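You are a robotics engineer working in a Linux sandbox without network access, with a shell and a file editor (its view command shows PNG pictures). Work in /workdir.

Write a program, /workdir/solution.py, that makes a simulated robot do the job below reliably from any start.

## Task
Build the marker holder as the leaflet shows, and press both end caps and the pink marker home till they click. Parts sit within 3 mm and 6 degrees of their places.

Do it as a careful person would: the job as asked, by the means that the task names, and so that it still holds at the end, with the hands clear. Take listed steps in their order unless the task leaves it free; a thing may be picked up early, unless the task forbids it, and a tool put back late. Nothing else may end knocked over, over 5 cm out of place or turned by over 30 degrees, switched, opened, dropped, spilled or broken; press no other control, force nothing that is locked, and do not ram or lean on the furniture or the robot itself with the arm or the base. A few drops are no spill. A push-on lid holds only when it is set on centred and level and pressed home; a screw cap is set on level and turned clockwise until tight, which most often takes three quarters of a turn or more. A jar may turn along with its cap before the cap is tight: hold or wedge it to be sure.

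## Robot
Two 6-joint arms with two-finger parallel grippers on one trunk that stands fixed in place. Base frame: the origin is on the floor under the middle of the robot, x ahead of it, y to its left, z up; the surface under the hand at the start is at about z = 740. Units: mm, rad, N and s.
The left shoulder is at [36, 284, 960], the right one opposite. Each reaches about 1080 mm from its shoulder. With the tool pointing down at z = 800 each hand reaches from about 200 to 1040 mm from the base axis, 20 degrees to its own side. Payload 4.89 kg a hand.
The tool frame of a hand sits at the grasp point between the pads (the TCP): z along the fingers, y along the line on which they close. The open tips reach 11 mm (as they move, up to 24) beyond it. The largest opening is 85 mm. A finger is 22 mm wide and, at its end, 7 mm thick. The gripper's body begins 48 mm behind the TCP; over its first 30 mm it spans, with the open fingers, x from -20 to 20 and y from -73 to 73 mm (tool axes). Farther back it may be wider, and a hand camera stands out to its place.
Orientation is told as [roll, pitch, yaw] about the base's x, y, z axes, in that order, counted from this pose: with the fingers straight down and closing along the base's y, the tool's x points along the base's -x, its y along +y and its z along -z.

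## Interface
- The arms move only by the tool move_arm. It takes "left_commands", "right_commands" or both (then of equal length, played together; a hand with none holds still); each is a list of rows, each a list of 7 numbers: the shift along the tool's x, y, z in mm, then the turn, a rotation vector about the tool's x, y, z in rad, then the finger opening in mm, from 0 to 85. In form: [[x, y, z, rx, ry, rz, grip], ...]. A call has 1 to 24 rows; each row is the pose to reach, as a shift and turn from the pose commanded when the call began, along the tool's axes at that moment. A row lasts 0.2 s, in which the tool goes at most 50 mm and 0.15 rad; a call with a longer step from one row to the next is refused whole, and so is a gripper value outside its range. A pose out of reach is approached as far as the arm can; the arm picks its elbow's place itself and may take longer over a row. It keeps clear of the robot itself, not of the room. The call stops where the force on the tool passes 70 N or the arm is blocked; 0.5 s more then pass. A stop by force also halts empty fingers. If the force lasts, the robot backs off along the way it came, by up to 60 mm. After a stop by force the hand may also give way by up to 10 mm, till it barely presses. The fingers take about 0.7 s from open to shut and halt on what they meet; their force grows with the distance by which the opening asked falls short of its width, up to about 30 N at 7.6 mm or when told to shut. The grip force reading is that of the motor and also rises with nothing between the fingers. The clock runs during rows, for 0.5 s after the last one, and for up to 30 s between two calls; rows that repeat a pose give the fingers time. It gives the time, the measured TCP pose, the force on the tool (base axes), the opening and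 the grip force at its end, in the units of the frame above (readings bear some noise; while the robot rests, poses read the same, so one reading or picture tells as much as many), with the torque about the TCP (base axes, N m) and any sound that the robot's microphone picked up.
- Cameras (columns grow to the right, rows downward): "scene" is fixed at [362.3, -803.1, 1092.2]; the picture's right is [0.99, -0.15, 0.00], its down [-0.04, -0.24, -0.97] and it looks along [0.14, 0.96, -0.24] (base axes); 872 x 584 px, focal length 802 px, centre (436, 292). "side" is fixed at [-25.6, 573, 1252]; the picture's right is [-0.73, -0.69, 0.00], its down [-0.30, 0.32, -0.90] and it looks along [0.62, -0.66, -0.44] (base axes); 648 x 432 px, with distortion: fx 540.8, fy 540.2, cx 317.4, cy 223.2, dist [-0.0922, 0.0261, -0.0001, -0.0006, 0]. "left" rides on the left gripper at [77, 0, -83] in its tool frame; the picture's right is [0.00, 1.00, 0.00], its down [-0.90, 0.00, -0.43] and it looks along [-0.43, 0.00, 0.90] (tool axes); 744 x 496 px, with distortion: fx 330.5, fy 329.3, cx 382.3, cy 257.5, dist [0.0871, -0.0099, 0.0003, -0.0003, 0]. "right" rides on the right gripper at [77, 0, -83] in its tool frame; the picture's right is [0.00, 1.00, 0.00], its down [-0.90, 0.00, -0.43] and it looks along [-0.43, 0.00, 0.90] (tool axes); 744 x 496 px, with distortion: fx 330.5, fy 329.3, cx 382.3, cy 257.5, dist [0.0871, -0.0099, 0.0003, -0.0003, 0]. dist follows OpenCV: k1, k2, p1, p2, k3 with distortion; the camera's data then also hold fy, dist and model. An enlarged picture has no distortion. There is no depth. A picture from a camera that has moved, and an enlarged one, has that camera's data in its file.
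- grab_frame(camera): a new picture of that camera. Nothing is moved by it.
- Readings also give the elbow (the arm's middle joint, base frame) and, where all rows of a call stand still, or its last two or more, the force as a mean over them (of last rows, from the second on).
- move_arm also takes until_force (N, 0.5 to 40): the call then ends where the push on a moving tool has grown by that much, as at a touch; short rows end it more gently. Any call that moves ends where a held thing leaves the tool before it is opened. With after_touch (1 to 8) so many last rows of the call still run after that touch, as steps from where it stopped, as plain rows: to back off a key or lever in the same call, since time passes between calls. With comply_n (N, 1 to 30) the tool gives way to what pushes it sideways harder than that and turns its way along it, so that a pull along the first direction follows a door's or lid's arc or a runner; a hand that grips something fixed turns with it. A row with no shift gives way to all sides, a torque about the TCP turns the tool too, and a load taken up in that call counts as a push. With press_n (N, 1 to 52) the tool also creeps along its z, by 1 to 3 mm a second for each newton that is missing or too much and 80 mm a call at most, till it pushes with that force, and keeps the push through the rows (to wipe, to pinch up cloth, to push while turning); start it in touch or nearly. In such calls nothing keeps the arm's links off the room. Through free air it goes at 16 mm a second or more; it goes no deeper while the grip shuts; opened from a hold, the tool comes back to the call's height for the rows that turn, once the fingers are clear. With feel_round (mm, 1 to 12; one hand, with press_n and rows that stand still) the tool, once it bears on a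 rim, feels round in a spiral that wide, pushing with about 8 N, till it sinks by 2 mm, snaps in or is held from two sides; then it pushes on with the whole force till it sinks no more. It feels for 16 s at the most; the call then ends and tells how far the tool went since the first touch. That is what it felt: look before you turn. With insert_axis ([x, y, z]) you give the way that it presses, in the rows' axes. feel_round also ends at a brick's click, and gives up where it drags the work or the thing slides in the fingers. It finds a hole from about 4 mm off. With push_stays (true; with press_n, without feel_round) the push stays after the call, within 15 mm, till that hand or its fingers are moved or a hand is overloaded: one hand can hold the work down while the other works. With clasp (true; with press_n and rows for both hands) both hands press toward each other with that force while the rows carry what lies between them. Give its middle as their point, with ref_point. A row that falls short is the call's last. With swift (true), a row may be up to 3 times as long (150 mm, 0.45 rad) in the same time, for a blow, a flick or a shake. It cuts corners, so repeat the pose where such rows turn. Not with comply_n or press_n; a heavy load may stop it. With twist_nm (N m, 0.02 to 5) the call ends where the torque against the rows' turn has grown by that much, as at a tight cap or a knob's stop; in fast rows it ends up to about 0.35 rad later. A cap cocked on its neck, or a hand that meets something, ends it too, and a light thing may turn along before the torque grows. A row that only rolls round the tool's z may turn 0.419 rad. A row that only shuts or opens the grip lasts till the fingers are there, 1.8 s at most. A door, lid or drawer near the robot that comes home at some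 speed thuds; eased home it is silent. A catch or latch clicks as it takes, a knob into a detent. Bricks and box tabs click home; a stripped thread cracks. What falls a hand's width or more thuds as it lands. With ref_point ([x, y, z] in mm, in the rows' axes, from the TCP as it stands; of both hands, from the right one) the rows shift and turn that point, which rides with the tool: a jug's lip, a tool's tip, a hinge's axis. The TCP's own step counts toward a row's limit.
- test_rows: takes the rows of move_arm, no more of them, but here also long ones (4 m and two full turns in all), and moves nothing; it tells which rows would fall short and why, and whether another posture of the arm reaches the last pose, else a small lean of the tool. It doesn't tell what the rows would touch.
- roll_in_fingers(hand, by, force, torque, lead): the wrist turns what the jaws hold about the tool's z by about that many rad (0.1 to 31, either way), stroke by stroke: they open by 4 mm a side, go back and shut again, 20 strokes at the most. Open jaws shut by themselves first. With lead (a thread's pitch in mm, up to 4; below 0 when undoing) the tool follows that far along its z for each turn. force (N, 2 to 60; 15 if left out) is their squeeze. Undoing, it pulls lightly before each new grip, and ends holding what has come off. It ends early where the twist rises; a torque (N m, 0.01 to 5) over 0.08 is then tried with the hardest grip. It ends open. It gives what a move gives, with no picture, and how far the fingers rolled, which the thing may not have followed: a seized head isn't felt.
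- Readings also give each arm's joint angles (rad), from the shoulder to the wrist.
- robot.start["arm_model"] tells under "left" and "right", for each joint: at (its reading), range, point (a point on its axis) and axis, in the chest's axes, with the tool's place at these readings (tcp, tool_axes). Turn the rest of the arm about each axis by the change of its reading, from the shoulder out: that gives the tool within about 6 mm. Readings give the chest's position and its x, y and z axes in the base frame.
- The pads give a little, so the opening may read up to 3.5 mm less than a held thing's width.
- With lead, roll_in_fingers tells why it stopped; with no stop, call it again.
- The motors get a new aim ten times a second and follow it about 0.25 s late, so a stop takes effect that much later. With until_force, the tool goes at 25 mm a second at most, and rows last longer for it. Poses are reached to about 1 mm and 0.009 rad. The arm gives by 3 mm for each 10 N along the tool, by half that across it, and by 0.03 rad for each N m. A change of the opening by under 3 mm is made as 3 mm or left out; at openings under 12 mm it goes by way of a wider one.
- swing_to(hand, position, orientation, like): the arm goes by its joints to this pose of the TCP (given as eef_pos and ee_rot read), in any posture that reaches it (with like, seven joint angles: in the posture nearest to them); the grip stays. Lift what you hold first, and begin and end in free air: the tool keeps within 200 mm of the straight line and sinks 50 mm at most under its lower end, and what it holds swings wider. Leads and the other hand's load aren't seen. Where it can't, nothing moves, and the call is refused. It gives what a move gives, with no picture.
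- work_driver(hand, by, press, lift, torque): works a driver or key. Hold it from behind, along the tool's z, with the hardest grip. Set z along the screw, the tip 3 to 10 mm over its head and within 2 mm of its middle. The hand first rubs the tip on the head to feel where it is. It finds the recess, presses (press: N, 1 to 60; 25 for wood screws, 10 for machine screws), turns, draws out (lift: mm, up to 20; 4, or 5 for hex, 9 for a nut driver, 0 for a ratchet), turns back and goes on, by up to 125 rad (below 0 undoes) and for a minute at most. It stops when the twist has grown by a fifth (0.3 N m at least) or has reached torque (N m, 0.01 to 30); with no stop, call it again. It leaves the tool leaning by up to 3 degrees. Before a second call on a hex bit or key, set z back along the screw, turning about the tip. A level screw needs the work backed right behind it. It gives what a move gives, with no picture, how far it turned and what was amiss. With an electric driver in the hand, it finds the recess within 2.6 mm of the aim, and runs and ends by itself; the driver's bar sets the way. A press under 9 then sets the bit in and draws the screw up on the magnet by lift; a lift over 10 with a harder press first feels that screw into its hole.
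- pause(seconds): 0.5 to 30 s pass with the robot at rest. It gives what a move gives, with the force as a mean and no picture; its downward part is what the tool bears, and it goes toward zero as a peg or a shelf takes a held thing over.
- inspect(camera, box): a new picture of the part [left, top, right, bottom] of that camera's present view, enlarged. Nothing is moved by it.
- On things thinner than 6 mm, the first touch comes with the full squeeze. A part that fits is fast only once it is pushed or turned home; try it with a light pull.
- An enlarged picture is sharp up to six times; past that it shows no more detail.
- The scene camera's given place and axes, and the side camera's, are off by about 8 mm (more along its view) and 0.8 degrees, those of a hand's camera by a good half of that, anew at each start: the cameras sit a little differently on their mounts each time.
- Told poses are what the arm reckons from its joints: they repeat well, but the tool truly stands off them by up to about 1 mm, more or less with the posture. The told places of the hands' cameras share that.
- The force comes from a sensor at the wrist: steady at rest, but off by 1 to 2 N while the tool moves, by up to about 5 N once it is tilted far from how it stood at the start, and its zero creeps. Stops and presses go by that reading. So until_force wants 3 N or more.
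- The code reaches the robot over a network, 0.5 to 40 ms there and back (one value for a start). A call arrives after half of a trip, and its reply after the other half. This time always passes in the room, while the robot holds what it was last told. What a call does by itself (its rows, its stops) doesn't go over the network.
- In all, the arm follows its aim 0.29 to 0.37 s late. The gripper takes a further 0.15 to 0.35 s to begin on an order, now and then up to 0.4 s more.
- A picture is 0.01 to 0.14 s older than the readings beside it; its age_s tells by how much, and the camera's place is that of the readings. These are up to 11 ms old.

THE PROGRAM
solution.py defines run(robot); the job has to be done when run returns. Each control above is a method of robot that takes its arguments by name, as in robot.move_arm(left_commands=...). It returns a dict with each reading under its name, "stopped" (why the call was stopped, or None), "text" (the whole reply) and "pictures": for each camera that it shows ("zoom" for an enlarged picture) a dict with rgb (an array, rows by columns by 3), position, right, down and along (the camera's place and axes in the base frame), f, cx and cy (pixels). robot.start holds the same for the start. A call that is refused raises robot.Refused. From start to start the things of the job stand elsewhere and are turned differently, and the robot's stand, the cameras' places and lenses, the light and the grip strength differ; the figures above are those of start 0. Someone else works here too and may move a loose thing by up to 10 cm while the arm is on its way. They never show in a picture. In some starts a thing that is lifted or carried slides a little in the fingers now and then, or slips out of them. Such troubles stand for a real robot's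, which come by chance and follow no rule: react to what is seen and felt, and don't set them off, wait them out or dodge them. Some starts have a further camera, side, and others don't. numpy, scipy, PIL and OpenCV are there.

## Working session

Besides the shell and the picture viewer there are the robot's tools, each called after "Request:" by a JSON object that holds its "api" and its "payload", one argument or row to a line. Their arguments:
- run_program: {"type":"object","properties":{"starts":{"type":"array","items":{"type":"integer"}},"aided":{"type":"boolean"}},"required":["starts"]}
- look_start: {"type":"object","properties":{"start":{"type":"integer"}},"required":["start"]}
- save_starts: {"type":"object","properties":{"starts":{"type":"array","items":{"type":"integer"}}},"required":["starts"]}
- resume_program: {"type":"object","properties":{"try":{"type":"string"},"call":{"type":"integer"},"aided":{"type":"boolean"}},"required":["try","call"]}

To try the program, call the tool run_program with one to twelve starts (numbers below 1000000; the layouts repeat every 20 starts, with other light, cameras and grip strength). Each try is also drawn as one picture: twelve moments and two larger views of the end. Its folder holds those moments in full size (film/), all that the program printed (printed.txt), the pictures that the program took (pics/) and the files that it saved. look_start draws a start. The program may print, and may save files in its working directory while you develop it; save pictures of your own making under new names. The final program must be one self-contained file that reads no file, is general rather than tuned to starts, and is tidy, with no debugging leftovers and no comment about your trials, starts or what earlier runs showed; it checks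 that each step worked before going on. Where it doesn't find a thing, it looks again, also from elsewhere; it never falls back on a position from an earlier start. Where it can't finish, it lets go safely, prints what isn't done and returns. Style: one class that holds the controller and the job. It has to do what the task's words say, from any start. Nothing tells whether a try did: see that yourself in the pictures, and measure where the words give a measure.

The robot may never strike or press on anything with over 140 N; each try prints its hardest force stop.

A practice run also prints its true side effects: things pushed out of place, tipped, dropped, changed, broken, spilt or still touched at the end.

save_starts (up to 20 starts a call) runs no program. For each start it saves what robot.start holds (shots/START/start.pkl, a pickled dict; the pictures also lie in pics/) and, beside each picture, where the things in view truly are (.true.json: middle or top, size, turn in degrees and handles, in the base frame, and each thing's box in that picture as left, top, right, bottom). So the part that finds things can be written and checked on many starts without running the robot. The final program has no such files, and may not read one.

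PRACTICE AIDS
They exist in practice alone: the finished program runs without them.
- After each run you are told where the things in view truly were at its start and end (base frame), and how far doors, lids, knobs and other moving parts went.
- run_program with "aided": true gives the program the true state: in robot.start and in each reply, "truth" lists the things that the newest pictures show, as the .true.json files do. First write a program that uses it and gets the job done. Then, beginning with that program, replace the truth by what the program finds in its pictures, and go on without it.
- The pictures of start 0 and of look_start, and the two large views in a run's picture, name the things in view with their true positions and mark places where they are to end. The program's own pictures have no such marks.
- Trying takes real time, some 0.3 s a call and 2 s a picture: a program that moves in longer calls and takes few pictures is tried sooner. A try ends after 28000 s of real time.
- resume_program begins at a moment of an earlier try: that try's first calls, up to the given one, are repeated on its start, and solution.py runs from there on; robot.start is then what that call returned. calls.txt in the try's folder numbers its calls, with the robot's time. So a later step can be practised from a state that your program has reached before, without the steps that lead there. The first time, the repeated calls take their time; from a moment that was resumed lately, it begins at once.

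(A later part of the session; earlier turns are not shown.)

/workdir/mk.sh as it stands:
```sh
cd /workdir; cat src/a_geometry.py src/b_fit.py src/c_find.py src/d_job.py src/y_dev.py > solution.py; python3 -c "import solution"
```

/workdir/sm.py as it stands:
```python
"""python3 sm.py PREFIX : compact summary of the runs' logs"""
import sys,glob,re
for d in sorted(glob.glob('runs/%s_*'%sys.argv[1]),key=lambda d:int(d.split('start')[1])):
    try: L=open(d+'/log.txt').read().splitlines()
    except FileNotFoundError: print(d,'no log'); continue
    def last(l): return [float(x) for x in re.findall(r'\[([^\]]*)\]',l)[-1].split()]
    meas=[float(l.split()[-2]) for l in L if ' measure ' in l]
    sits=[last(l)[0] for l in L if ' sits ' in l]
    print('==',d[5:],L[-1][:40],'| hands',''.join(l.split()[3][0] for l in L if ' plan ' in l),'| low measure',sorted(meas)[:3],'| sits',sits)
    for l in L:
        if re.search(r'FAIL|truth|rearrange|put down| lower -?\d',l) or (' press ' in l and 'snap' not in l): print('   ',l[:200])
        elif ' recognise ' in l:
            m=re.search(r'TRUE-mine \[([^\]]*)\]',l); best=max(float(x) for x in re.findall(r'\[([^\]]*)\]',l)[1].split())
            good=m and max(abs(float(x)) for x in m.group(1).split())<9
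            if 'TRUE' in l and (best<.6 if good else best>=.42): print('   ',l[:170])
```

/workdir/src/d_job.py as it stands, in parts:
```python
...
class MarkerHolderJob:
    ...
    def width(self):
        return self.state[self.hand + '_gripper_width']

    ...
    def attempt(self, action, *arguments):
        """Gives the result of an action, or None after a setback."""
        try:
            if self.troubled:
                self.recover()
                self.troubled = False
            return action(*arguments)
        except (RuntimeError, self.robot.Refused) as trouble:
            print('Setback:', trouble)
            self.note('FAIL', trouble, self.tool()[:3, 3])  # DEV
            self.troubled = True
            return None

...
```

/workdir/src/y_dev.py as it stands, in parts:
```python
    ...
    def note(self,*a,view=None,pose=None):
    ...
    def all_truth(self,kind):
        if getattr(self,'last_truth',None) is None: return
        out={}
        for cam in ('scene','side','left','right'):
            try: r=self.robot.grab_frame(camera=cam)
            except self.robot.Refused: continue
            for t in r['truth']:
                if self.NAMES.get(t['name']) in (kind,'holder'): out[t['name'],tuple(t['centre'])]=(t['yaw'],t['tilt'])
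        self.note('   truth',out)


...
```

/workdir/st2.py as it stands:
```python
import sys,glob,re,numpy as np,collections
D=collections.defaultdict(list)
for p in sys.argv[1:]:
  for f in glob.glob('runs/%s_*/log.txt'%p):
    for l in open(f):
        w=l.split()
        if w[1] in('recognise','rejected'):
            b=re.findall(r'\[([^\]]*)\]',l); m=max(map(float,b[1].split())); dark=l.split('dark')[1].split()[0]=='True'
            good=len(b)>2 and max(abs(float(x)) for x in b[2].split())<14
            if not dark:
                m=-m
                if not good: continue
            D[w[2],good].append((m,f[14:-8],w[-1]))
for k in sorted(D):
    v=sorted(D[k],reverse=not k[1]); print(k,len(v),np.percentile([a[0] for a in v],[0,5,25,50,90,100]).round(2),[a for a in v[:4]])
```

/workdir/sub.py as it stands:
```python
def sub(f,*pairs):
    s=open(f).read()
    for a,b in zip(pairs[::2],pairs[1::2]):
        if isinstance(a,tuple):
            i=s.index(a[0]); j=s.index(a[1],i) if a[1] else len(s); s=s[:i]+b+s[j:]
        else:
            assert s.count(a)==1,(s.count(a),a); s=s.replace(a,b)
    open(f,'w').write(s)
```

Request:
{"api": "run_program", "payload": {
  "starts": [108,110,112,113,114],
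  "aided": true
}}

```text
start 108: the program ran to its end; ended at 388 s after 379 calls; force stops 0; side effects: none; picture: runs/016_start108/film.png
truly, at the start (base frame, mm): holder base middle [540.0, -129.0, 806.0], turned -72.0 degrees; coil spring middle [489.0, 4.0, 758.0], turned -119.0 degrees; coil spring middle [392.0, 216.0, 758.0], turned -8.0 degrees; blue carriage middle [291.0, 152.0, 752.0], turned 85.0 degrees; red bridge middle [373.0, -79.0, 745.0], turned 52.0 degrees; end cap middle [458.0, -33.0, 747.0], turned 48.0 degrees; end cap middle [367.0, -311.0, 747.0], turned 154.0 degrees; pink marker middle [573.0, 86.0, 808.0], turned -100.0 degrees; peg board middle [582.0, 134.0, 757.0], turned -100.0 degrees; holder leaflet middle [764.0, 37.0, 873.0], turned -99.0 degrees; sensor amplifier middle [548.0, -435.0, 748.0], turned -10.0 degrees; brown mailer left inner wall middle [394.0, -458.0, 741.0], turned to -0.0 degrees (shut 90.0, open 0.0); brown mailer left wall top middle [394.0, -489.0, 741.0], turned to -0.0 degrees (shut 90.0, open 0.0); brown mailer left back ear middle [467.0, -532.0, 741.0], turned to 0.0 degrees (shut 90.0, open 0.0); brown mailer left lid wing middle [543.0, -536.0, 741.0], turned to 0.0 degrees (shut 90.0, open 0.0); scrap tray middle [518.0, 400.0, 754.0], turned -90.0 degrees
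truly, at the end (base frame, mm): holder base middle [540.0, -129.0, 806.0], turned -72.0 degrees; coil spring middle [549.0, -158.0, 792.0], turned -144.0 degrees; coil spring middle [531.0, -100.0, 792.0], turned -28.0 degrees; blue carriage middle [540.0, -129.0, 822.0], turned -72.0 degrees; red bridge middle [539.0, -129.0, 857.0], turned -72.0 degrees; end cap middle [549.0, -158.0, 870.0], turned 48.0 degrees; end cap middle [530.0, -101.0, 870.0], turned 153.0 degrees; pink marker middle [540.0, -129.0, 874.0], turned -101.0 degrees; pinion middle [398.0, 460.0, 755.0], turned -90.0 degrees; brown mailer left outer wall middle [394.0, -520.0, 741.0], turned to -0.0 degrees (shut 90.0, open 0.0); brown mailer left wall top middle [394.0, -489.0, 741.0], turned to -0.0 degrees (shut 90.0, open 0.0); brown mailer left front ear middle [321.0, -532.0, 741.0], turned to -0.0 degrees (shut 90.0, open 0.0); brown mailer left inner wall middle [394.0, -458.0, 741.0], turned to -0.0 degrees (shut 90.0, open 0.0); gripper body middle [487.0, 600.0, 770.0], turned -90.0 degrees; brown mailer left back ear middle [467.0, -532.0, 741.0], turned to 0.0 degrees (shut 90.0, open 0.0); brown mailer middle [394.0, -630.0, 741.0], turned -90.0 degrees
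truly, parts that move: brown mailer left inner wall turns from 90 (shut) to 0 (open) degrees: -0 at the start, -0 to -0 on the way, -0 at the end; brown mailer left wall top turns from 90 (shut) to 0 (open) degrees: -0 at the start, -0 to -0 on the way, -0 at the end; brown mailer left back ear turns from 90 (shut) to 0 (open) degrees: 0 at the start, 0 to 0 on the way, 0 at the end; brown mailer left lid wing turns from 90 (shut) to 0 (open) degrees: 0 at the start, 0 to 0 on the way, 0 at the end; brown mailer left outer wall turns from 90 (shut) to 0 (open) degrees: -0 at the start, -0 to -0 on the way, -0 at the end; brown mailer left front ear turns from 90 (shut) to 0 (open) degrees: -0 at the start, -0 to -0 on the way, -0 at the end; brown mailer front wall turns from 90 (shut) to 0 (open) degrees: 0 at the start, 0 to 0 on the way, 0 at the end; brown mailer back wall turns from 90 (shut) to 0 (open) degrees: -0 at the start, -0 to -0 on the way, -0 at the end
Setback: the bridge is not where it was
The marker holder is built.

start 110: the program ran to its end; ended at 390 s after 398 calls; force stops 0; side effects: none; picture: runs/016_start110/film.png
truly, at the start (base frame, mm): holder base middle [395.0, -7.0, 806.0], turned -5.0 degrees; coil spring middle [497.0, 147.0, 758.0], turned 104.0 degrees; coil spring middle [482.0, 72.0, 758.0], turned 89.0 degrees; blue carriage middle [573.0, 94.0, 752.0], turned -111.0 degrees; red bridge middle [419.0, -194.0, 745.0], turned 177.0 degrees; end cap middle [528.0, -30.0, 747.0], turned 59.0 degrees; end cap middle [598.0, -161.0, 747.0], turned 65.0 degrees; pink marker middle [515.0, 220.0, 808.0], turned -90.0 degrees; sensor amplifier middle [598.0, -335.0, 748.0], turned -10.0 degrees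; brown mailer left lid wing middle [593.0, -436.0, 741.0], turned to 0.0 degrees (shut 90.0, open 0.0); brown mailer left back ear middle [517.0, -432.0, 741.0], turned to 0.0 degrees (shut 90.0, open 0.0); brown mailer left inner wall middle [444.0, -358.0, 741.0], turned to -0.0 degrees (shut 90.0, open 0.0); peg board middle [515.0, 269.0, 757.0], turned -90.0 degrees; brown mailer left wall top middle [444.0, -389.0, 741.0], turned to -0.0 degrees (shut 90.0, open 0.0); brown mailer left outer wall middle [444.0, -420.0, 741.0], turned to -0.0 degrees (shut 90.0, open 0.0); brown mailer lid middle [593.0, -530.0, 741.0], turned to -0.0 degrees (shut 90.0, open 0.0)
truly, at the end (base frame, mm): holder base middle [395.0, -7.0, 806.0], turned -5.0 degrees; coil spring middle [426.0, -10.0, 792.0], turned 64.0 degrees; coil spring middle [366.0, -5.0, 792.0], turned 100.0 degrees; blue carriage middle [396.0, -7.0, 822.0], turned 175.0 degrees; red bridge middle [395.0, -7.0, 857.0], turned 174.0 degrees; end cap middle [425.0, -10.0, 870.0], turned 32.0 degrees; end cap middle [365.0, -4.0, 870.0], turned 65.0 degrees; pink marker middle [396.0, -7.0, 874.0], turned -90.0 degrees; pinion middle [448.0, 560.0, 755.0], turned -90.0 degrees; brown mailer front wall middle [370.0, -530.0, 741.0], turned to 0.0 degrees (shut 90.0, open 0.0); brown mailer middle [444.0, -530.0, 741.0], turned -90.0 degrees; brown mailer left front ear middle [371.0, -432.0, 741.0], turned to -0.0 degrees (shut 90.0, open 0.0); brown mailer right front ear middle [371.0, -628.0, 741.0], turned to -0.0 degrees (shut 90.0, open 0.0); brown mailer left outer wall middle [444.0, -420.0, 741.0], turned to -0.0 degrees (shut 90.0, open 0.0); brown mailer right outer wall middle [444.0, -640.0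, 741.0], turned to -0.0 degrees (shut 90.0, open 0.0); brown mailer back wall middle [519.0, -530.0, 741.0], turned to -0.0 degrees (shut 90.0, open 0.0)
truly, parts that move: brown mailer left lid wing turns from 90 (shut) to 0 (open) degrees: 0 at the start, 0 to 0 on the way, 0 at the end; brown mailer left back ear turns from 90 (shut) to 0 (open) degrees: 0 at the start, 0 to 0 on the way, 0 at the end; brown mailer left inner wall turns from 90 (shut) to 0 (open) degrees: -0 at the start, -0 to -0 on the way, -0 at the end; brown mailer left wall top turns from 90 (shut) to 0 (open) degrees: -0 at the start, -0 to -0 on the way, -0 at the end; brown mailer left outer wall turns from 90 (shut) to 0 (open) degrees: -0 at the start, -0 to -0 on the way, -0 at the end; brown mailer lid turns from 90 (shut) to 0 (open) degrees: -0 at the start, -0 to -0 on the way, -0 at the end; brown mailer front wall turns from 90 (shut) to 0 (open) degrees: 0 at the start, 0 to 0 on the way, 0 at the end; brown mailer left front ear turns from 90 (shut) to 0 (open) degrees: -0 at the start, -0 to -0 on the way, -0 at the end
Setback: the spring has slipped out of the fingers
Setback: the spring is not where it was
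The marker holder is built.

start 112: the program ran to its end; ended at 327 s after 320 calls; force stops 0; side effects: none; picture: runs/016_start112/film.png
truly, at the start (base frame, mm): holder base middle [484.0, -27.0, 806.0], turned -80.0 degrees; coil spring middle [394.0, -6.0, 758.0], turned 140.0 degrees; coil spring middle [600.0, 204.0, 758.0], turned -44.0 degrees; blue carriage middle [348.0, 284.0, 752.0], turned 95.0 degrees; red bridge middle [482.0, -207.0, 745.0], turned -162.0 degrees; end cap middle [621.0, 137.0, 747.0], turned -160.0 degrees; end cap middle [308.0, -99.0, 747.0], turned -139.0 degrees; pink marker middle [386.0, 98.0, 808.0], turned -120.0 degrees; holder leaflet middle [751.0, 63.0, 873.0], turned -90.0 degrees; peg board middle [411.0, 141.0, 757.0], turned -120.0 degrees; sensor amplifier middle [548.0, -335.0, 748.0], turned -10.0 degrees; brown mailer left lid wing middle [543.0, -436.0, 741.0], turned to 0.0 degrees (shut 90.0, open 0.0); brown mailer left back ear middle [467.0, -432.0, 741.0], turned to 0.0 degrees (shut 90.0, open 0.0); brown mailer left inner wall middle [394.0, -358.0, 741.0], turned to -0.0 degrees (shut 90.0, open 0.0); brown mailer left wall top middle [394.0, -389.0, 741.0], turned to -0.0 degrees (shut 90.0, open 0.0); brown mailer lid middle [543.0, -530.0, 741.0], turned to -0.0 degrees (shut 90.0, open 0.0)
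truly, at the end (base frame, mm): holder base middle [485.0, -27.0, 806.0], turned -80.0 degrees; coil spring middle [490.0, -57.0, 792.0], turned 103.0 degrees; coil spring middle [480.0, 2.0, 792.0], turned -76.0 degrees; blue carriage middle [485.0, -27.0, 822.0], turned 100.0 degrees; red bridge middle [485.0, -27.0, 857.0], turned 100.0 degrees; end cap middle [480.0, 2.0, 870.0], turned -160.0 degrees; end cap middle [490.0, -57.0, 870.0], turned -142.0 degrees; pink marker middle [485.0, -27.0, 874.0], turned -120.0 degrees; pinion middle [398.0, 560.0, 755.0], turned -90.0 degrees; brown mailer middle [394.0, -530.0, 741.0], turned -90.0 degrees; brown mailer front wall middle [320.0, -530.0, 741.0], turned to 0.0 degrees (shut 90.0, open 0.0); brown mailer back wall middle [469.0, -530.0, 741.0], turned to -0.0 degrees (shut 90.0, open 0.0); brown mailer left outer wall middle [394.0, -420.0, 741.0], turned to -0.0 degrees (shut 90.0, open 0.0); brown mailer left front ear middle [321.0, -432.0, 741.0], turned to -0.0 degrees (shut 90.0, open 0.0); brown mailer right outer wall middle [394.0, -640.0, 741.0], turned to -0.0 degrees (shut 90.0, open 0.0); brown mailer right front ear middle [321.0, -628.0, 741.0], turned to -0.0 degrees (shut 90.0, open 0.0)
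truly, parts that move: brown mailer left lid wing turns from 90 (shut) to 0 (open) degrees: 0 at the start, 0 to 0 on the way, 0 at the end; brown mailer left back ear turns from 90 (shut) to 0 (open) degrees: 0 at the start, 0 to 0 on the way, 0 at the end; brown mailer left inner wall turns from 90 (shut) to 0 (open) degrees: -0 at the start, -0 to -0 on the way, -0 at the end; brown mailer left wall top turns from 90 (shut) to 0 (open) degrees: -0 at the start, -0 to -0 on the way, -0 at the end; brown mailer lid turns from 90 (shut) to 0 (open) degrees: -0 at the start, -0 to -0 on the way, -0 at the end; brown mailer front wall turns from 90 (shut) to 0 (open) degrees: 0 at the start, 0 to 0 on the way, 0 at the end; brown mailer back wall turns from 90 (shut) to 0 (open) degrees: -0 at the start, -0 to -0 on the way, -0 at the end; brown mailer left outer wall turns from 90 (shut) to 0 (open) degrees: -0 at the start, -0 to -0 on the way, -0 at the end
The marker holder is built.

start 113: the program ran to its end; ended at 354 s after 353 calls; force stops 0; side effects: none; picture: runs/016_start113/film.png
truly, at the start (base frame, mm): holder base middle [461.0, -94.0, 806.0], turned -94.0 degrees; coil spring middle [386.0, 214.0, 758.0], turned -174.0 degrees; coil spring middle [516.0, -1.0, 758.0], turned 172.0 degrees; blue carriage middle [328.0, -140.0, 752.0], turned -1.0 degrees; red bridge middle [397.0, 67.0, 745.0], turned 161.0 degrees; end cap middle [465.0, -194.0, 747.0], turned -155.0 degrees; end cap middle [381.0, -289.0, 747.0], turned 160.0 degrees; pink marker middle [516.0, 166.0, 808.0], turned -73.0 degrees; peg board middle [502.0, 213.0, 757.0], turned -73.0 degrees; mailer leaflet middle [797.0, -580.0, 873.0], turned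 -90.0 degrees; sensor amplifier middle [548.0, -385.0, 748.0], turned -10.0 degrees; holder leaflet middle [689.0, -102.0, 873.0], turned -84.0 degrees; brown mailer left lid wing middle [543.0, -486.0, 741.0], turned to 0.0 degrees (shut 90.0, open 0.0); brown mailer tuck flap middle [614.0, -580.0, 741.0], turned to -0.0 degrees (shut 90.0, open 0.0); brown mailer lid middle [543.0, -580.0, 741.0], turned to -0.0 degrees (shut 90.0, open 0.0); brown mailer left back ear middle [467.0, -482.0, 741.0], turned to 0.0 degrees (shut 90.0, open 0.0)
truly, at the end (base frame, mm): holder base middle [461.0, -94.0, 806.0], turned -94.0 degrees; coil spring middle [459.0, -123.0, 792.0], turned -141.0 degrees; coil spring middle [463.0, -65.0, 792.0], turned -127.0 degrees; blue carriage middle [461.0, -94.0, 822.0], turned 86.0 degrees; red bridge middle [461.0, -94.0, 857.0], turned -94.0 degrees; end cap middle [463.0, -64.0, 870.0], turned 160.0 degrees; end cap middle [459.0, -124.0, 870.0], turned 159.0 degrees; pink marker middle [461.0, -94.0, 874.0], turned -74.0 degrees; pinion middle [398.0, 510.0, 755.0], turned -90.0 degrees; brown mailer left outer wall middle [394.0, -470.0, 741.0], turned to -0.0 degrees (shut 90.0, open 0.0); brown mailer middle [394.0, -580.0, 741.0], turned -90.0 degrees; brown mailer left front ear middle [321.0, -482.0, 741.0], turned to -0.0 degrees (shut 90.0, open 0.0); brown mailer left wall top middle [394.0, -439.0, 741.0], turned to -0.0 degrees (shut 90.0, open 0.0); brown mailer front wall middle [319.0, -580.0, 741.0], turned to 0.0 degrees (shut 90.0, open 0.0); brown mailer left back ear middle [467.0, -482.0, 741.0], turned to 0.0 degrees (shut 90.0, open 0.0); brown mailer back wall middle [469.0, -580.0, 741.0], turned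 to -0.0 degrees (shut 90.0, open 0.0)
truly, parts that move: brown mailer left lid wing turns from 90 (shut) to 0 (open) degrees: 0 at the start, 0 to 0 on the way, 0 at the end; brown mailer tuck flap turns from 90 (shut) to 0 (open) degrees: -0 at the start, -0 to -0 on the way, -0 at the end; brown mailer lid turns from 90 (shut) to 0 (open) degrees: -0 at the start, -0 to -0 on the way, -0 at the end; brown mailer left back ear turns from 90 (shut) to 0 (open) degrees: 0 at the start, 0 to 0 on the way, 0 at the end; brown mailer left outer wall turns from 90 (shut) to 0 (open) degrees: -0 at the start, -0 to -0 on the way, -0 at the end; brown mailer left front ear turns from 90 (shut) to 0 (open) degrees: -0 at the start, -0 to -0 on the way, -0 at the end; brown mailer left wall top turns from 90 (shut) to 0 (open) degrees: -0 at the start, -0 to -0 on the way, -0 at the end; brown mailer front wall turns from 90 (shut) to 0 (open) degrees: 0 at the start, 0 to 0 on the way, 0 at the end
The marker holder is built.

start 114: the program ran to its end; ended at 334 s after 319 calls; force stops 0; side effects: none; picture: runs/016_start114/film.png
truly, at the start (base frame, mm): holder base middle [376.0, 8.0, 806.0], turned -110.0 degrees; coil spring middle [437.0, 324.0, 758.0], turned 52.0 degrees; coil spring middle [458.0, 155.0, 758.0], turned -86.0 degrees; blue carriage middle [469.0, 257.0, 752.0], turned -97.0 degrees; red bridge middle [573.0, 17.0, 745.0], turned 116.0 degrees; end cap middle [470.0, 53.0, 747.0], turned 79.0 degrees; end cap middle [472.0, -120.0, 747.0], turned 154.0 degrees; pink marker middle [563.0, 157.0, 808.0], turned -76.0 degrees; peg board middle [551.0, 205.0, 757.0], turned -76.0 degrees; sensor amplifier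 middle [548.0, -335.0, 748.0], turned -10.0 degrees; brown mailer left inner wall middle [394.0, -358.0, 741.0], turned to -0.0 degrees (shut 90.0, open 0.0); brown mailer left wall top middle [394.0, -389.0, 741.0], turned to -0.0 degrees (shut 90.0, open 0.0); brown mailer left back ear middle [467.0, -432.0, 741.0], turned to 0.0 degrees (shut 90.0, open 0.0); brown mailer left lid wing middle [543.0, -436.0, 741.0], turned to 0.0 degrees (shut 90.0, open 0.0); brown mailer left outer wall middle [394.0, -420.0, 741.0], turned to -0.0 degrees (shut 90.0, open 0.0); holder leaflet middle [761.0, 32.0, 873.0], turned -91.0 degrees
truly, at the end (base frame, mm): holder base middle [377.0, 8.0, 806.0], turned -110.0 degrees; coil spring middle [367.0, -20.0, 792.0], turned 104.0 degrees; coil spring middle [387.0, 36.0, 792.0], turned -51.0 degrees; blue carriage middle [377.0, 8.0, 822.0], turned -110.0 degrees; red bridge middle [377.0, 8.0, 857.0], turned -110.0 degrees; end cap middle [387.0, 36.0, 870.0], turned 108.0 degrees; end cap middle [367.0, -20.0, 870.0], turned 146.0 degrees; pink marker middle [377.0, 8.0, 874.0], turned -78.0 degrees; pinion middle [398.0, 560.0, 755.0], turned -90.0 degrees; brown mailer middle [394.0, -530.0, 741.0], turned -90.0 degrees; brown mailer front wall middle [319.0, -530.0, 741.0], turned to 0.0 degrees (shut 90.0, open 0.0); brown mailer back wall middle [469.0, -530.0, 741.0], turned to -0.0 degrees (shut 90.0, open 0.0); brown mailer left outer wall middle [394.0, -420.0, 741.0], turned to -0.0 degrees (shut 90.0, open 0.0); brown mailer left front ear middle [321.0, -432.0, 741.0], turned to -0.0 degrees (shut 90.0, open 0.0); scrap tray middle [518.0, 500.0, 754.0], turned -90.0 degrees; brown mailer right outer wall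 middle [394.0, -640.0, 741.0], turned to -0.0 degrees (shut 90.0, open 0.0)
truly, parts that move: brown mailer left inner wall turns from 90 (shut) to 0 (open) degrees: -0 at the start, -0 to -0 on the way, -0 at the end; brown mailer left wall top turns from 90 (shut) to 0 (open) degrees: -0 at the start, -0 to -0 on the way, -0 at the end; brown mailer left back ear turns from 90 (shut) to 0 (open) degrees: 0 at the start, 0 to 0 on the way, 0 at the end; brown mailer left lid wing turns from 90 (shut) to 0 (open) degrees: 0 at the start, 0 to 0 on the way, 0 at the end; brown mailer left outer wall turns from 90 (shut) to 0 (open) degrees: -0 at the start, -0 to -0 on the way, -0 at the end; brown mailer front wall turns from 90 (shut) to 0 (open) degrees: 0 at the start, 0 to 0 on the way, 0 at the end; brown mailer back wall turns from 90 (shut) to 0 (open) degrees: -0 at the start, -0 to -0 on the way, -0 at the end; brown mailer left front ear turns from 90 (shut) to 0 (open) degrees: -0 at the start, -0 to -0 on the way, -0 at the end
The marker holder is built.
```

```bash
cd /workdir
python3 sm.py 016 | awk '/^==/{n=0} n++<14' | cut -c1-230; python3 st2.py 016; grep -B3 -A12 FAIL runs/016_start108/log.txt | grep -v stopped | cut -c1-180;  grep -B3 -A16 "slipped" runs/016_start110/log.txt | cut -c1-180
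```

```text
== 016_start108 388 END 7  | hands llllllrr | low measure [0.06, 0.51, 0.54] | sits [0.8, 0.88, 0.95, 0.95, 0.86, 0.8, 0.77]
    14 recognise holder [537.07 -129.45 741.06] up 1.0 [0.56] dark True TRUE-mine [3. 0. -1.] tilt 0 #6
    195 FAIL the bridge is not where it was [373.46 -79.99 810.16] 
    341 recognise marker [573.8 85.9 749.15] up 1.0 [0.57 0.18 0.05 0.11] dark True TRUE-mine [-1. 0. -0.] tilt 0 #99
== 016_start110 390 END 7  | hands llllllll | low measure [0.5, 0.52, 0.56] | sits [0.1, 0.89, 0.81, 0.95, 0.96, 0.9, 0.94, 0.84]
    7 recognise holder [393.97 -12.05 733.46] up 1.0 [0.5] dark True TRUE-mine [1. 5. 7.] tilt 0 #3
    58 recognise cap [505.02 146.78 740.01] up 1.0 [0.56] dark False TRUE-mine [23. -177. -1.] tilt 0 #25
    84 FAIL the spring has slipped out of the fingers [469.6 -11.08 942.93] 
    86  truth {('holder base', (395.0, -7.0, 806.0)): (-5.0, 0), ('coil spring', (497.0, 147.0, 758.0)): (104.0, 0), ('coil spring', (470.0, -7.0, 758.0)): (65.0, 0)} 
    146 FAIL the spring is not where it was [563.96 199.12 880.38] 
    160 recognise spring [468.51 -7.13 739.9] up 1.0 [0.54 0.22] dark True TRUE-mine [1. 0. 0.] tilt 0 #56
    340 recognise marker [513.8 220.14 748.96] up 1.0 [0.57 0.1 0.05 0.18] dark True TRUE-mine [1. -0. 0.] tilt 0 #103
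== 016_start112 327 END 7  | hands lllllll | low measure [0.44, 0.56, 0.62] | sits [0.82, 0.71, 0.94, 0.99, 0.89, 0.92, 0.81]
== 016_start113 354 END 7  | hands lllllrr | low measure [0.5, 0.53, 0.64] | sits [0.8, 0.9, 0.95, 0.99, 0.91, 0.9, 0.78]
    57 recognise cap [381.46 -286.77 740.01] up 1.0 [0.44] dark True TRUE-mine [-0. -2. -1.] tilt 0 #24
== 016_start114 334 END 7  | hands lllllll | low measure [0.63, 0.68, 0.69] | sits [0.94, 0.89, 0.94, 0.97, 0.9, 0.9, 0.82]
    59 recognise bridge [572.71 21.32 739.98] up 1.0 [0.43] dark True TRUE-mine [0. -4. 0.] tilt 0 #22
    242 lower 0 122.39 [-0.4, 0.5, -0.7] 
('bridge', True) 7 [0.43 0.51 0.74 0.88 0.94 0.98] [(0.43, '114', '#22'), (0.69, '110', '#22'), (0.79, '108', '#65'), (0.88, '112', '#21')]
('cap', True) 10 [0.44 0.58 0.78 0.82 0.85 0.89] [(0.44, '113', '#24'), (0.76, '114', '#25'), (0.78, '108', '#23'), (0.8, '113', '#23')]
('carriage', False) 1 [0.21 0.21 0.21 0.21 0.21 0.21] [(0.21, '114', '#20')]
('carriage', True) 5 [0.89 0.9  0.96 0.96 0.99 1.  ] [(0.89, '112', '#20'), (0.96, '108', '#21'), (0.96, '110', '#21'), (0.98, '114', '#21')]
('holder', False) 1 [0.19 0.19 0.19 0.19 0.19 0.19] [(0.19, '108', '#3')]
('holder', True) 5 [0.5  0.51 0.56 0.69 0.72 0.74] [(0.5, '110', '#3'), (0.56, '108', '#6'), (0.69, '112', '#5'), (0.69, '113', '#3')]
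('marker', True) 10 [0.57 0.57 0.61 0.66 0.72 0.76] [(0.57, '108', '#99'), (0.57, '110', '#103'), (0.6, '114', '#23'), (0.65, '108', '#31')]
('spring', False) 11 [0.   0.05 0.11 0.18 0.26 0.38] [(0.38, '110', '#40'), (0.26, '110', '#51'), (0.23, '113', '#30'), (0.21, '108', '#26')]
('spring', True) 12 [0.54 0.58 0.68 0.75 0.81 0.82] [(0.54, '110', '#56'), (0.61, '108', '#32'), (0.64, '112', '#26'), (0.7, '113', '#25')]
187 plan bridge left 0 0.91 -1.26 0.65 
192 measure bridge [373.34 -80.86 739.74] [-0.03 -0.16 -0.15] 0.97 #60
195 measure bridge [369.83 -85.99 739.64] [-3.51 -5.14 -0.1] 0.06 #61
195 FAIL the bridge is not where it was [373.46 -79.99 810.16] 
204 scan ['bridge'] [372.1 -80.77 1049.51] #62
204 recognise bridge [372.06 -136.98 739.91] up 1.0 [0.98 0.34] dark True TRUE-mine [-0. 1. 0.] tilt 0 #63
208 first bridge #64
210 recognise bridge [372.12 -137.1 739.81] up 1.0 [0.79 0.09] dark True TRUE-mine [-0. 1. 0.] tilt 0 #65
210 plan bridge left 0 0.93 -1.26 0.66 
214 measure bridge [372. -137.43 739.62] [-0.12 -0.33 -0.19] 0.96 #66
216 measure bridge [371.98 -137.22 739.61] [-0.02 0.21 -0.01] 0.92 #67
219 measure bridge [372.17 -137.29 739.71] [0.19 -0.07 0.1] 0.9 #68
221 in hand bridge [0.69 -0.14 0.3] [-0.03 -6.29 1.31] [0.92] 28.0 TRUE-mine [-0.9 1.9 -0.6] tilt 0 #69
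229 in hand bridge [0.04 -0.03 0.05] [0.02 -0.62 0.54] [0.84] 28.0 TRUE-mine [1.5 -0.1 -0.8] tilt 0 #70
229 measure holder [539.93 -130.5 739.39] [-0.12 0.36 -0.06] 0.64 #71
231 in hand bridge [0.02 -0.01 -0.07] [0. 1.17 0.57] [0.84] 28.0 TRUE-mine [1.5 0.2 0.1] tilt 0 #72
75 measure spring [480.62 71.29 739.79] [0.03 -0.68 -0.13] 0.5 #35
79 in hand spring [-0. 0.32 -0.05] [-0.01 -0.05 0.] [0.79] 12.8 TRUE-mine [-1.2 0.5 -0.4] tilt 0 #36
84  stopped stopped in row 10 (left hand): the held thing left the tool; the commanded pose is now the [469.6 -11.08 942.93] 
84 FAIL the spring has slipped out of the fingers [469.6 -11.08 942.93] 
86  truth {('holder base', (395.0, -7.0, 806.0)): (-5.0, 0), ('coil spring', (497.0, 147.0, 758.0)): (104.0, 0), ('coil spring', (470.0, -7.0, 758.0)): (65.0, 0)} 
91 measure holder [394.25 -7.53 739.43] [0.11 0.01 0.1] 0.78 #37
91 sits spring [-0. 0.01 -0.01] [0.1] #38
94 scan ['spring'] [466.83 -11.18 1049.25] #39
94 recognise spring [518.76 199.14 755.19] up -0.0 [0.12 0.38 0.13 0.35] dark True TRUE-mine [-4. -52. 3.] tilt 0 #40
94 plan spring left 0 0.52 0.0 0.22 
98 measure spring [495.63 146.3 740.02] [-0.82 -0.8 0.] 0.75 #41
100 measure spring [495.48 147.69 739.99] [-0.15 1.39 -0.02] 0.52 #42
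103 measure spring [495.87 146.76 740.05] [0.39 -0.93 0.05] 0.58 #43
107 in hand spring [-0. 0.29 0.03] [0.01 -0.04 0.] [0.79] 12.4 TRUE-mine [-2.3 -0.6 0.1] tilt 0 #44
113 in hand spring [0. 0.04 -1.28] [0.07 0.05 -0.] [0.89] 12.4 TRUE-mine [-2.1 0.1 1.8] tilt 0 #45
113 measure holder [393.8 -7.78 739.49] [-0.45 -0.25 0.05] 0.89 #46
115 in hand spring [0. -0.01 -0.06] [0.07 0.03 -0.] [0.85] 12.4 TRUE-mine [-1.9 0.9 1.1] tilt 1 #47
120 lined up [-0.13 0.56 0.62] 489.13 
134 lower None 45.92 [-0.2, 0.1, -0.3] 
140 measure holder [394.31 -7.3 739.5] [0.51 0.48 0.01] 0.73 #48
```

```bash
cd /workdir; grep -h -B2 "left the tool" runs/01[2-6]*/log.txt | cut -c1-200 | grep -v "^--"; cat > src/x_drop.py <<'E'


class Dropper(MarkerHolderJob):
    HAZARD=.045
    KINDS=('spring','carriage','bridge','cap','marker')
    def __init__(self,robot):
        super().__init__(robot)
        self.rng=np.random.default_rng(int(robot.start['left_eef_pos'][0]*10)+SEED); self.drops={}; self.armed=False
        real=robot; job=self
        class Wrap:
            Refused=real.Refused; start=real.start
            def __getattr__(s,n): return getattr(real,n)
            def move_arm(s,**kw):
                key=job.hand+'_commands'; rows=kw[key]
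                if job.held is not None and job.armed and job.held.kind in job.KINDS and job.drops.get(len(job.done),0)<MAXD and 'until_force' not in kw:
                    for k in range(len(rows)):
                        if norm(rows[k][:3])>3 and job.rng.random()<job.HAZARD:
                            job.drops[len(job.done)]=job.drops.get(len(job.done),0)+1; job.armed=False
                            rows=[list(r) for r in (rows+[rows[-1]]*3)[:min(k+3,24)]]
                            for r in rows[k:]: r[6]=min(job.width()+14,85)
                            real.move_arm(**{key:rows}); r=real.move_arm(**{key:[[0]*7]*2}); r=dict(r)
                            r['stopped']='DROP: the held thing left the tool'; return r
                return real.move_arm(**kw)
        self.robot=Wrap()
    def plan(self,thing,x):
        p=super().plan(thing,x); self.will=p is not None; return p
    def plan_rearranging(self,thing):
        self.will=False; return super().plan_rearranging(thing)
    def check_held(self):
        v=super().check_held(); self.checks+=1; self.armed=self.will and self.checks<3; return v
    def pick(self,*a):
        self.checks=0; self.armed=False; return super().pick(*a)
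    def put_down(self,*a):
        self.will=self.armed=False; return super().put_down(*a)
SEED,MAXD=0,2
def run(robot):
    Dropper(robot).run()
E
cat > mkd.sh <<'E'
cd /workdir; sh mk.sh; cat src/x_drop.py >> solution.py; python3 -c "import solution"
E
python3 - <<'E'
from sub import sub
sub('src/y_dev.py',"self.note('   truth',out)","self.note('   truth',' | '.join('%s %s yaw %d tilt %d'%(n.split()[-1],np.array(c).astype(int),*v) for (n,c),v in out.items()))")
sub('src/d_job.py',"print('Setback:', trouble)","pass  # print('Setback:', trouble)")
E
sh mkd.sh
```

```text
100    TRUE middle in tool [-1.   0.4 19.5] tilt 0 mine [-0.  0. 19.] 
100 in hand carriage [-0.02  0.01  0.06] [-0.03 -0.55 -0.09] [0.93] 26.0 #26
102 FAIL the left hand did not get through: stopped in row 5 (left hand): the held thing left the tool; the commanded pose is now the measured one t 101.7 heard: thud [444.09 209.14 928.48] 
274 measure bridge [646.58 -42.85 740.09] [-0.1 -0.05 0.09] 0.9 #144
276 in hand bridge [0.01 0.09 0.05] [0. -2.5 1.12] [0.91] 27.9 TRUE-mine [1.5 -0.2 -0.1] tilt 0 #145
280  stopped stopped in row 8 (left hand): the held thing left the tool; the commanded pose is now the [637.2 -106.5 923.7] 
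267 measure bridge [863.22 -136.41 740.23] [-0.03 -0.04 0.14] 0.89 #217
269 in hand bridge [-0.14 -0.04 0.09] [0.08 -5.04 2.43] [0.84] 28.1 TRUE-mine [-0.5 -1.4 -0.] tilt 0 #218
270  stopped stopped in row 5 (right hand): the held thing left the tool; the commanded pose is now the [861.06 -134.98 806.98] 
160 measure carriage [470.91 110.99 740.37] [0.02 0.03 -0.03] 0.98 #52
162 in hand carriage [-0.15 -0.17 0.1] [-0.4 -2.03 -1.04] [0.95] 26.0 TRUE-mine [-0.1 -0.9 0.2] tilt 0 #53
164  stopped stopped in row 5 (left hand): the held thing left the tool; the commanded pose is now the [470.96 110.69 811.22] 
75 measure spring [480.62 71.29 739.79] [0.03 -0.68 -0.13] 0.5 #35
79 in hand spring [-0. 0.32 -0.05] [-0.01 -0.05 0.] [0.79] 12.8 TRUE-mine [-1.2 0.5 -0.4] tilt 0 #36
84  stopped stopped in row 10 (left hand): the held thing left the tool; the commanded pose is now the [469.6 -11.08 942.93] 
```

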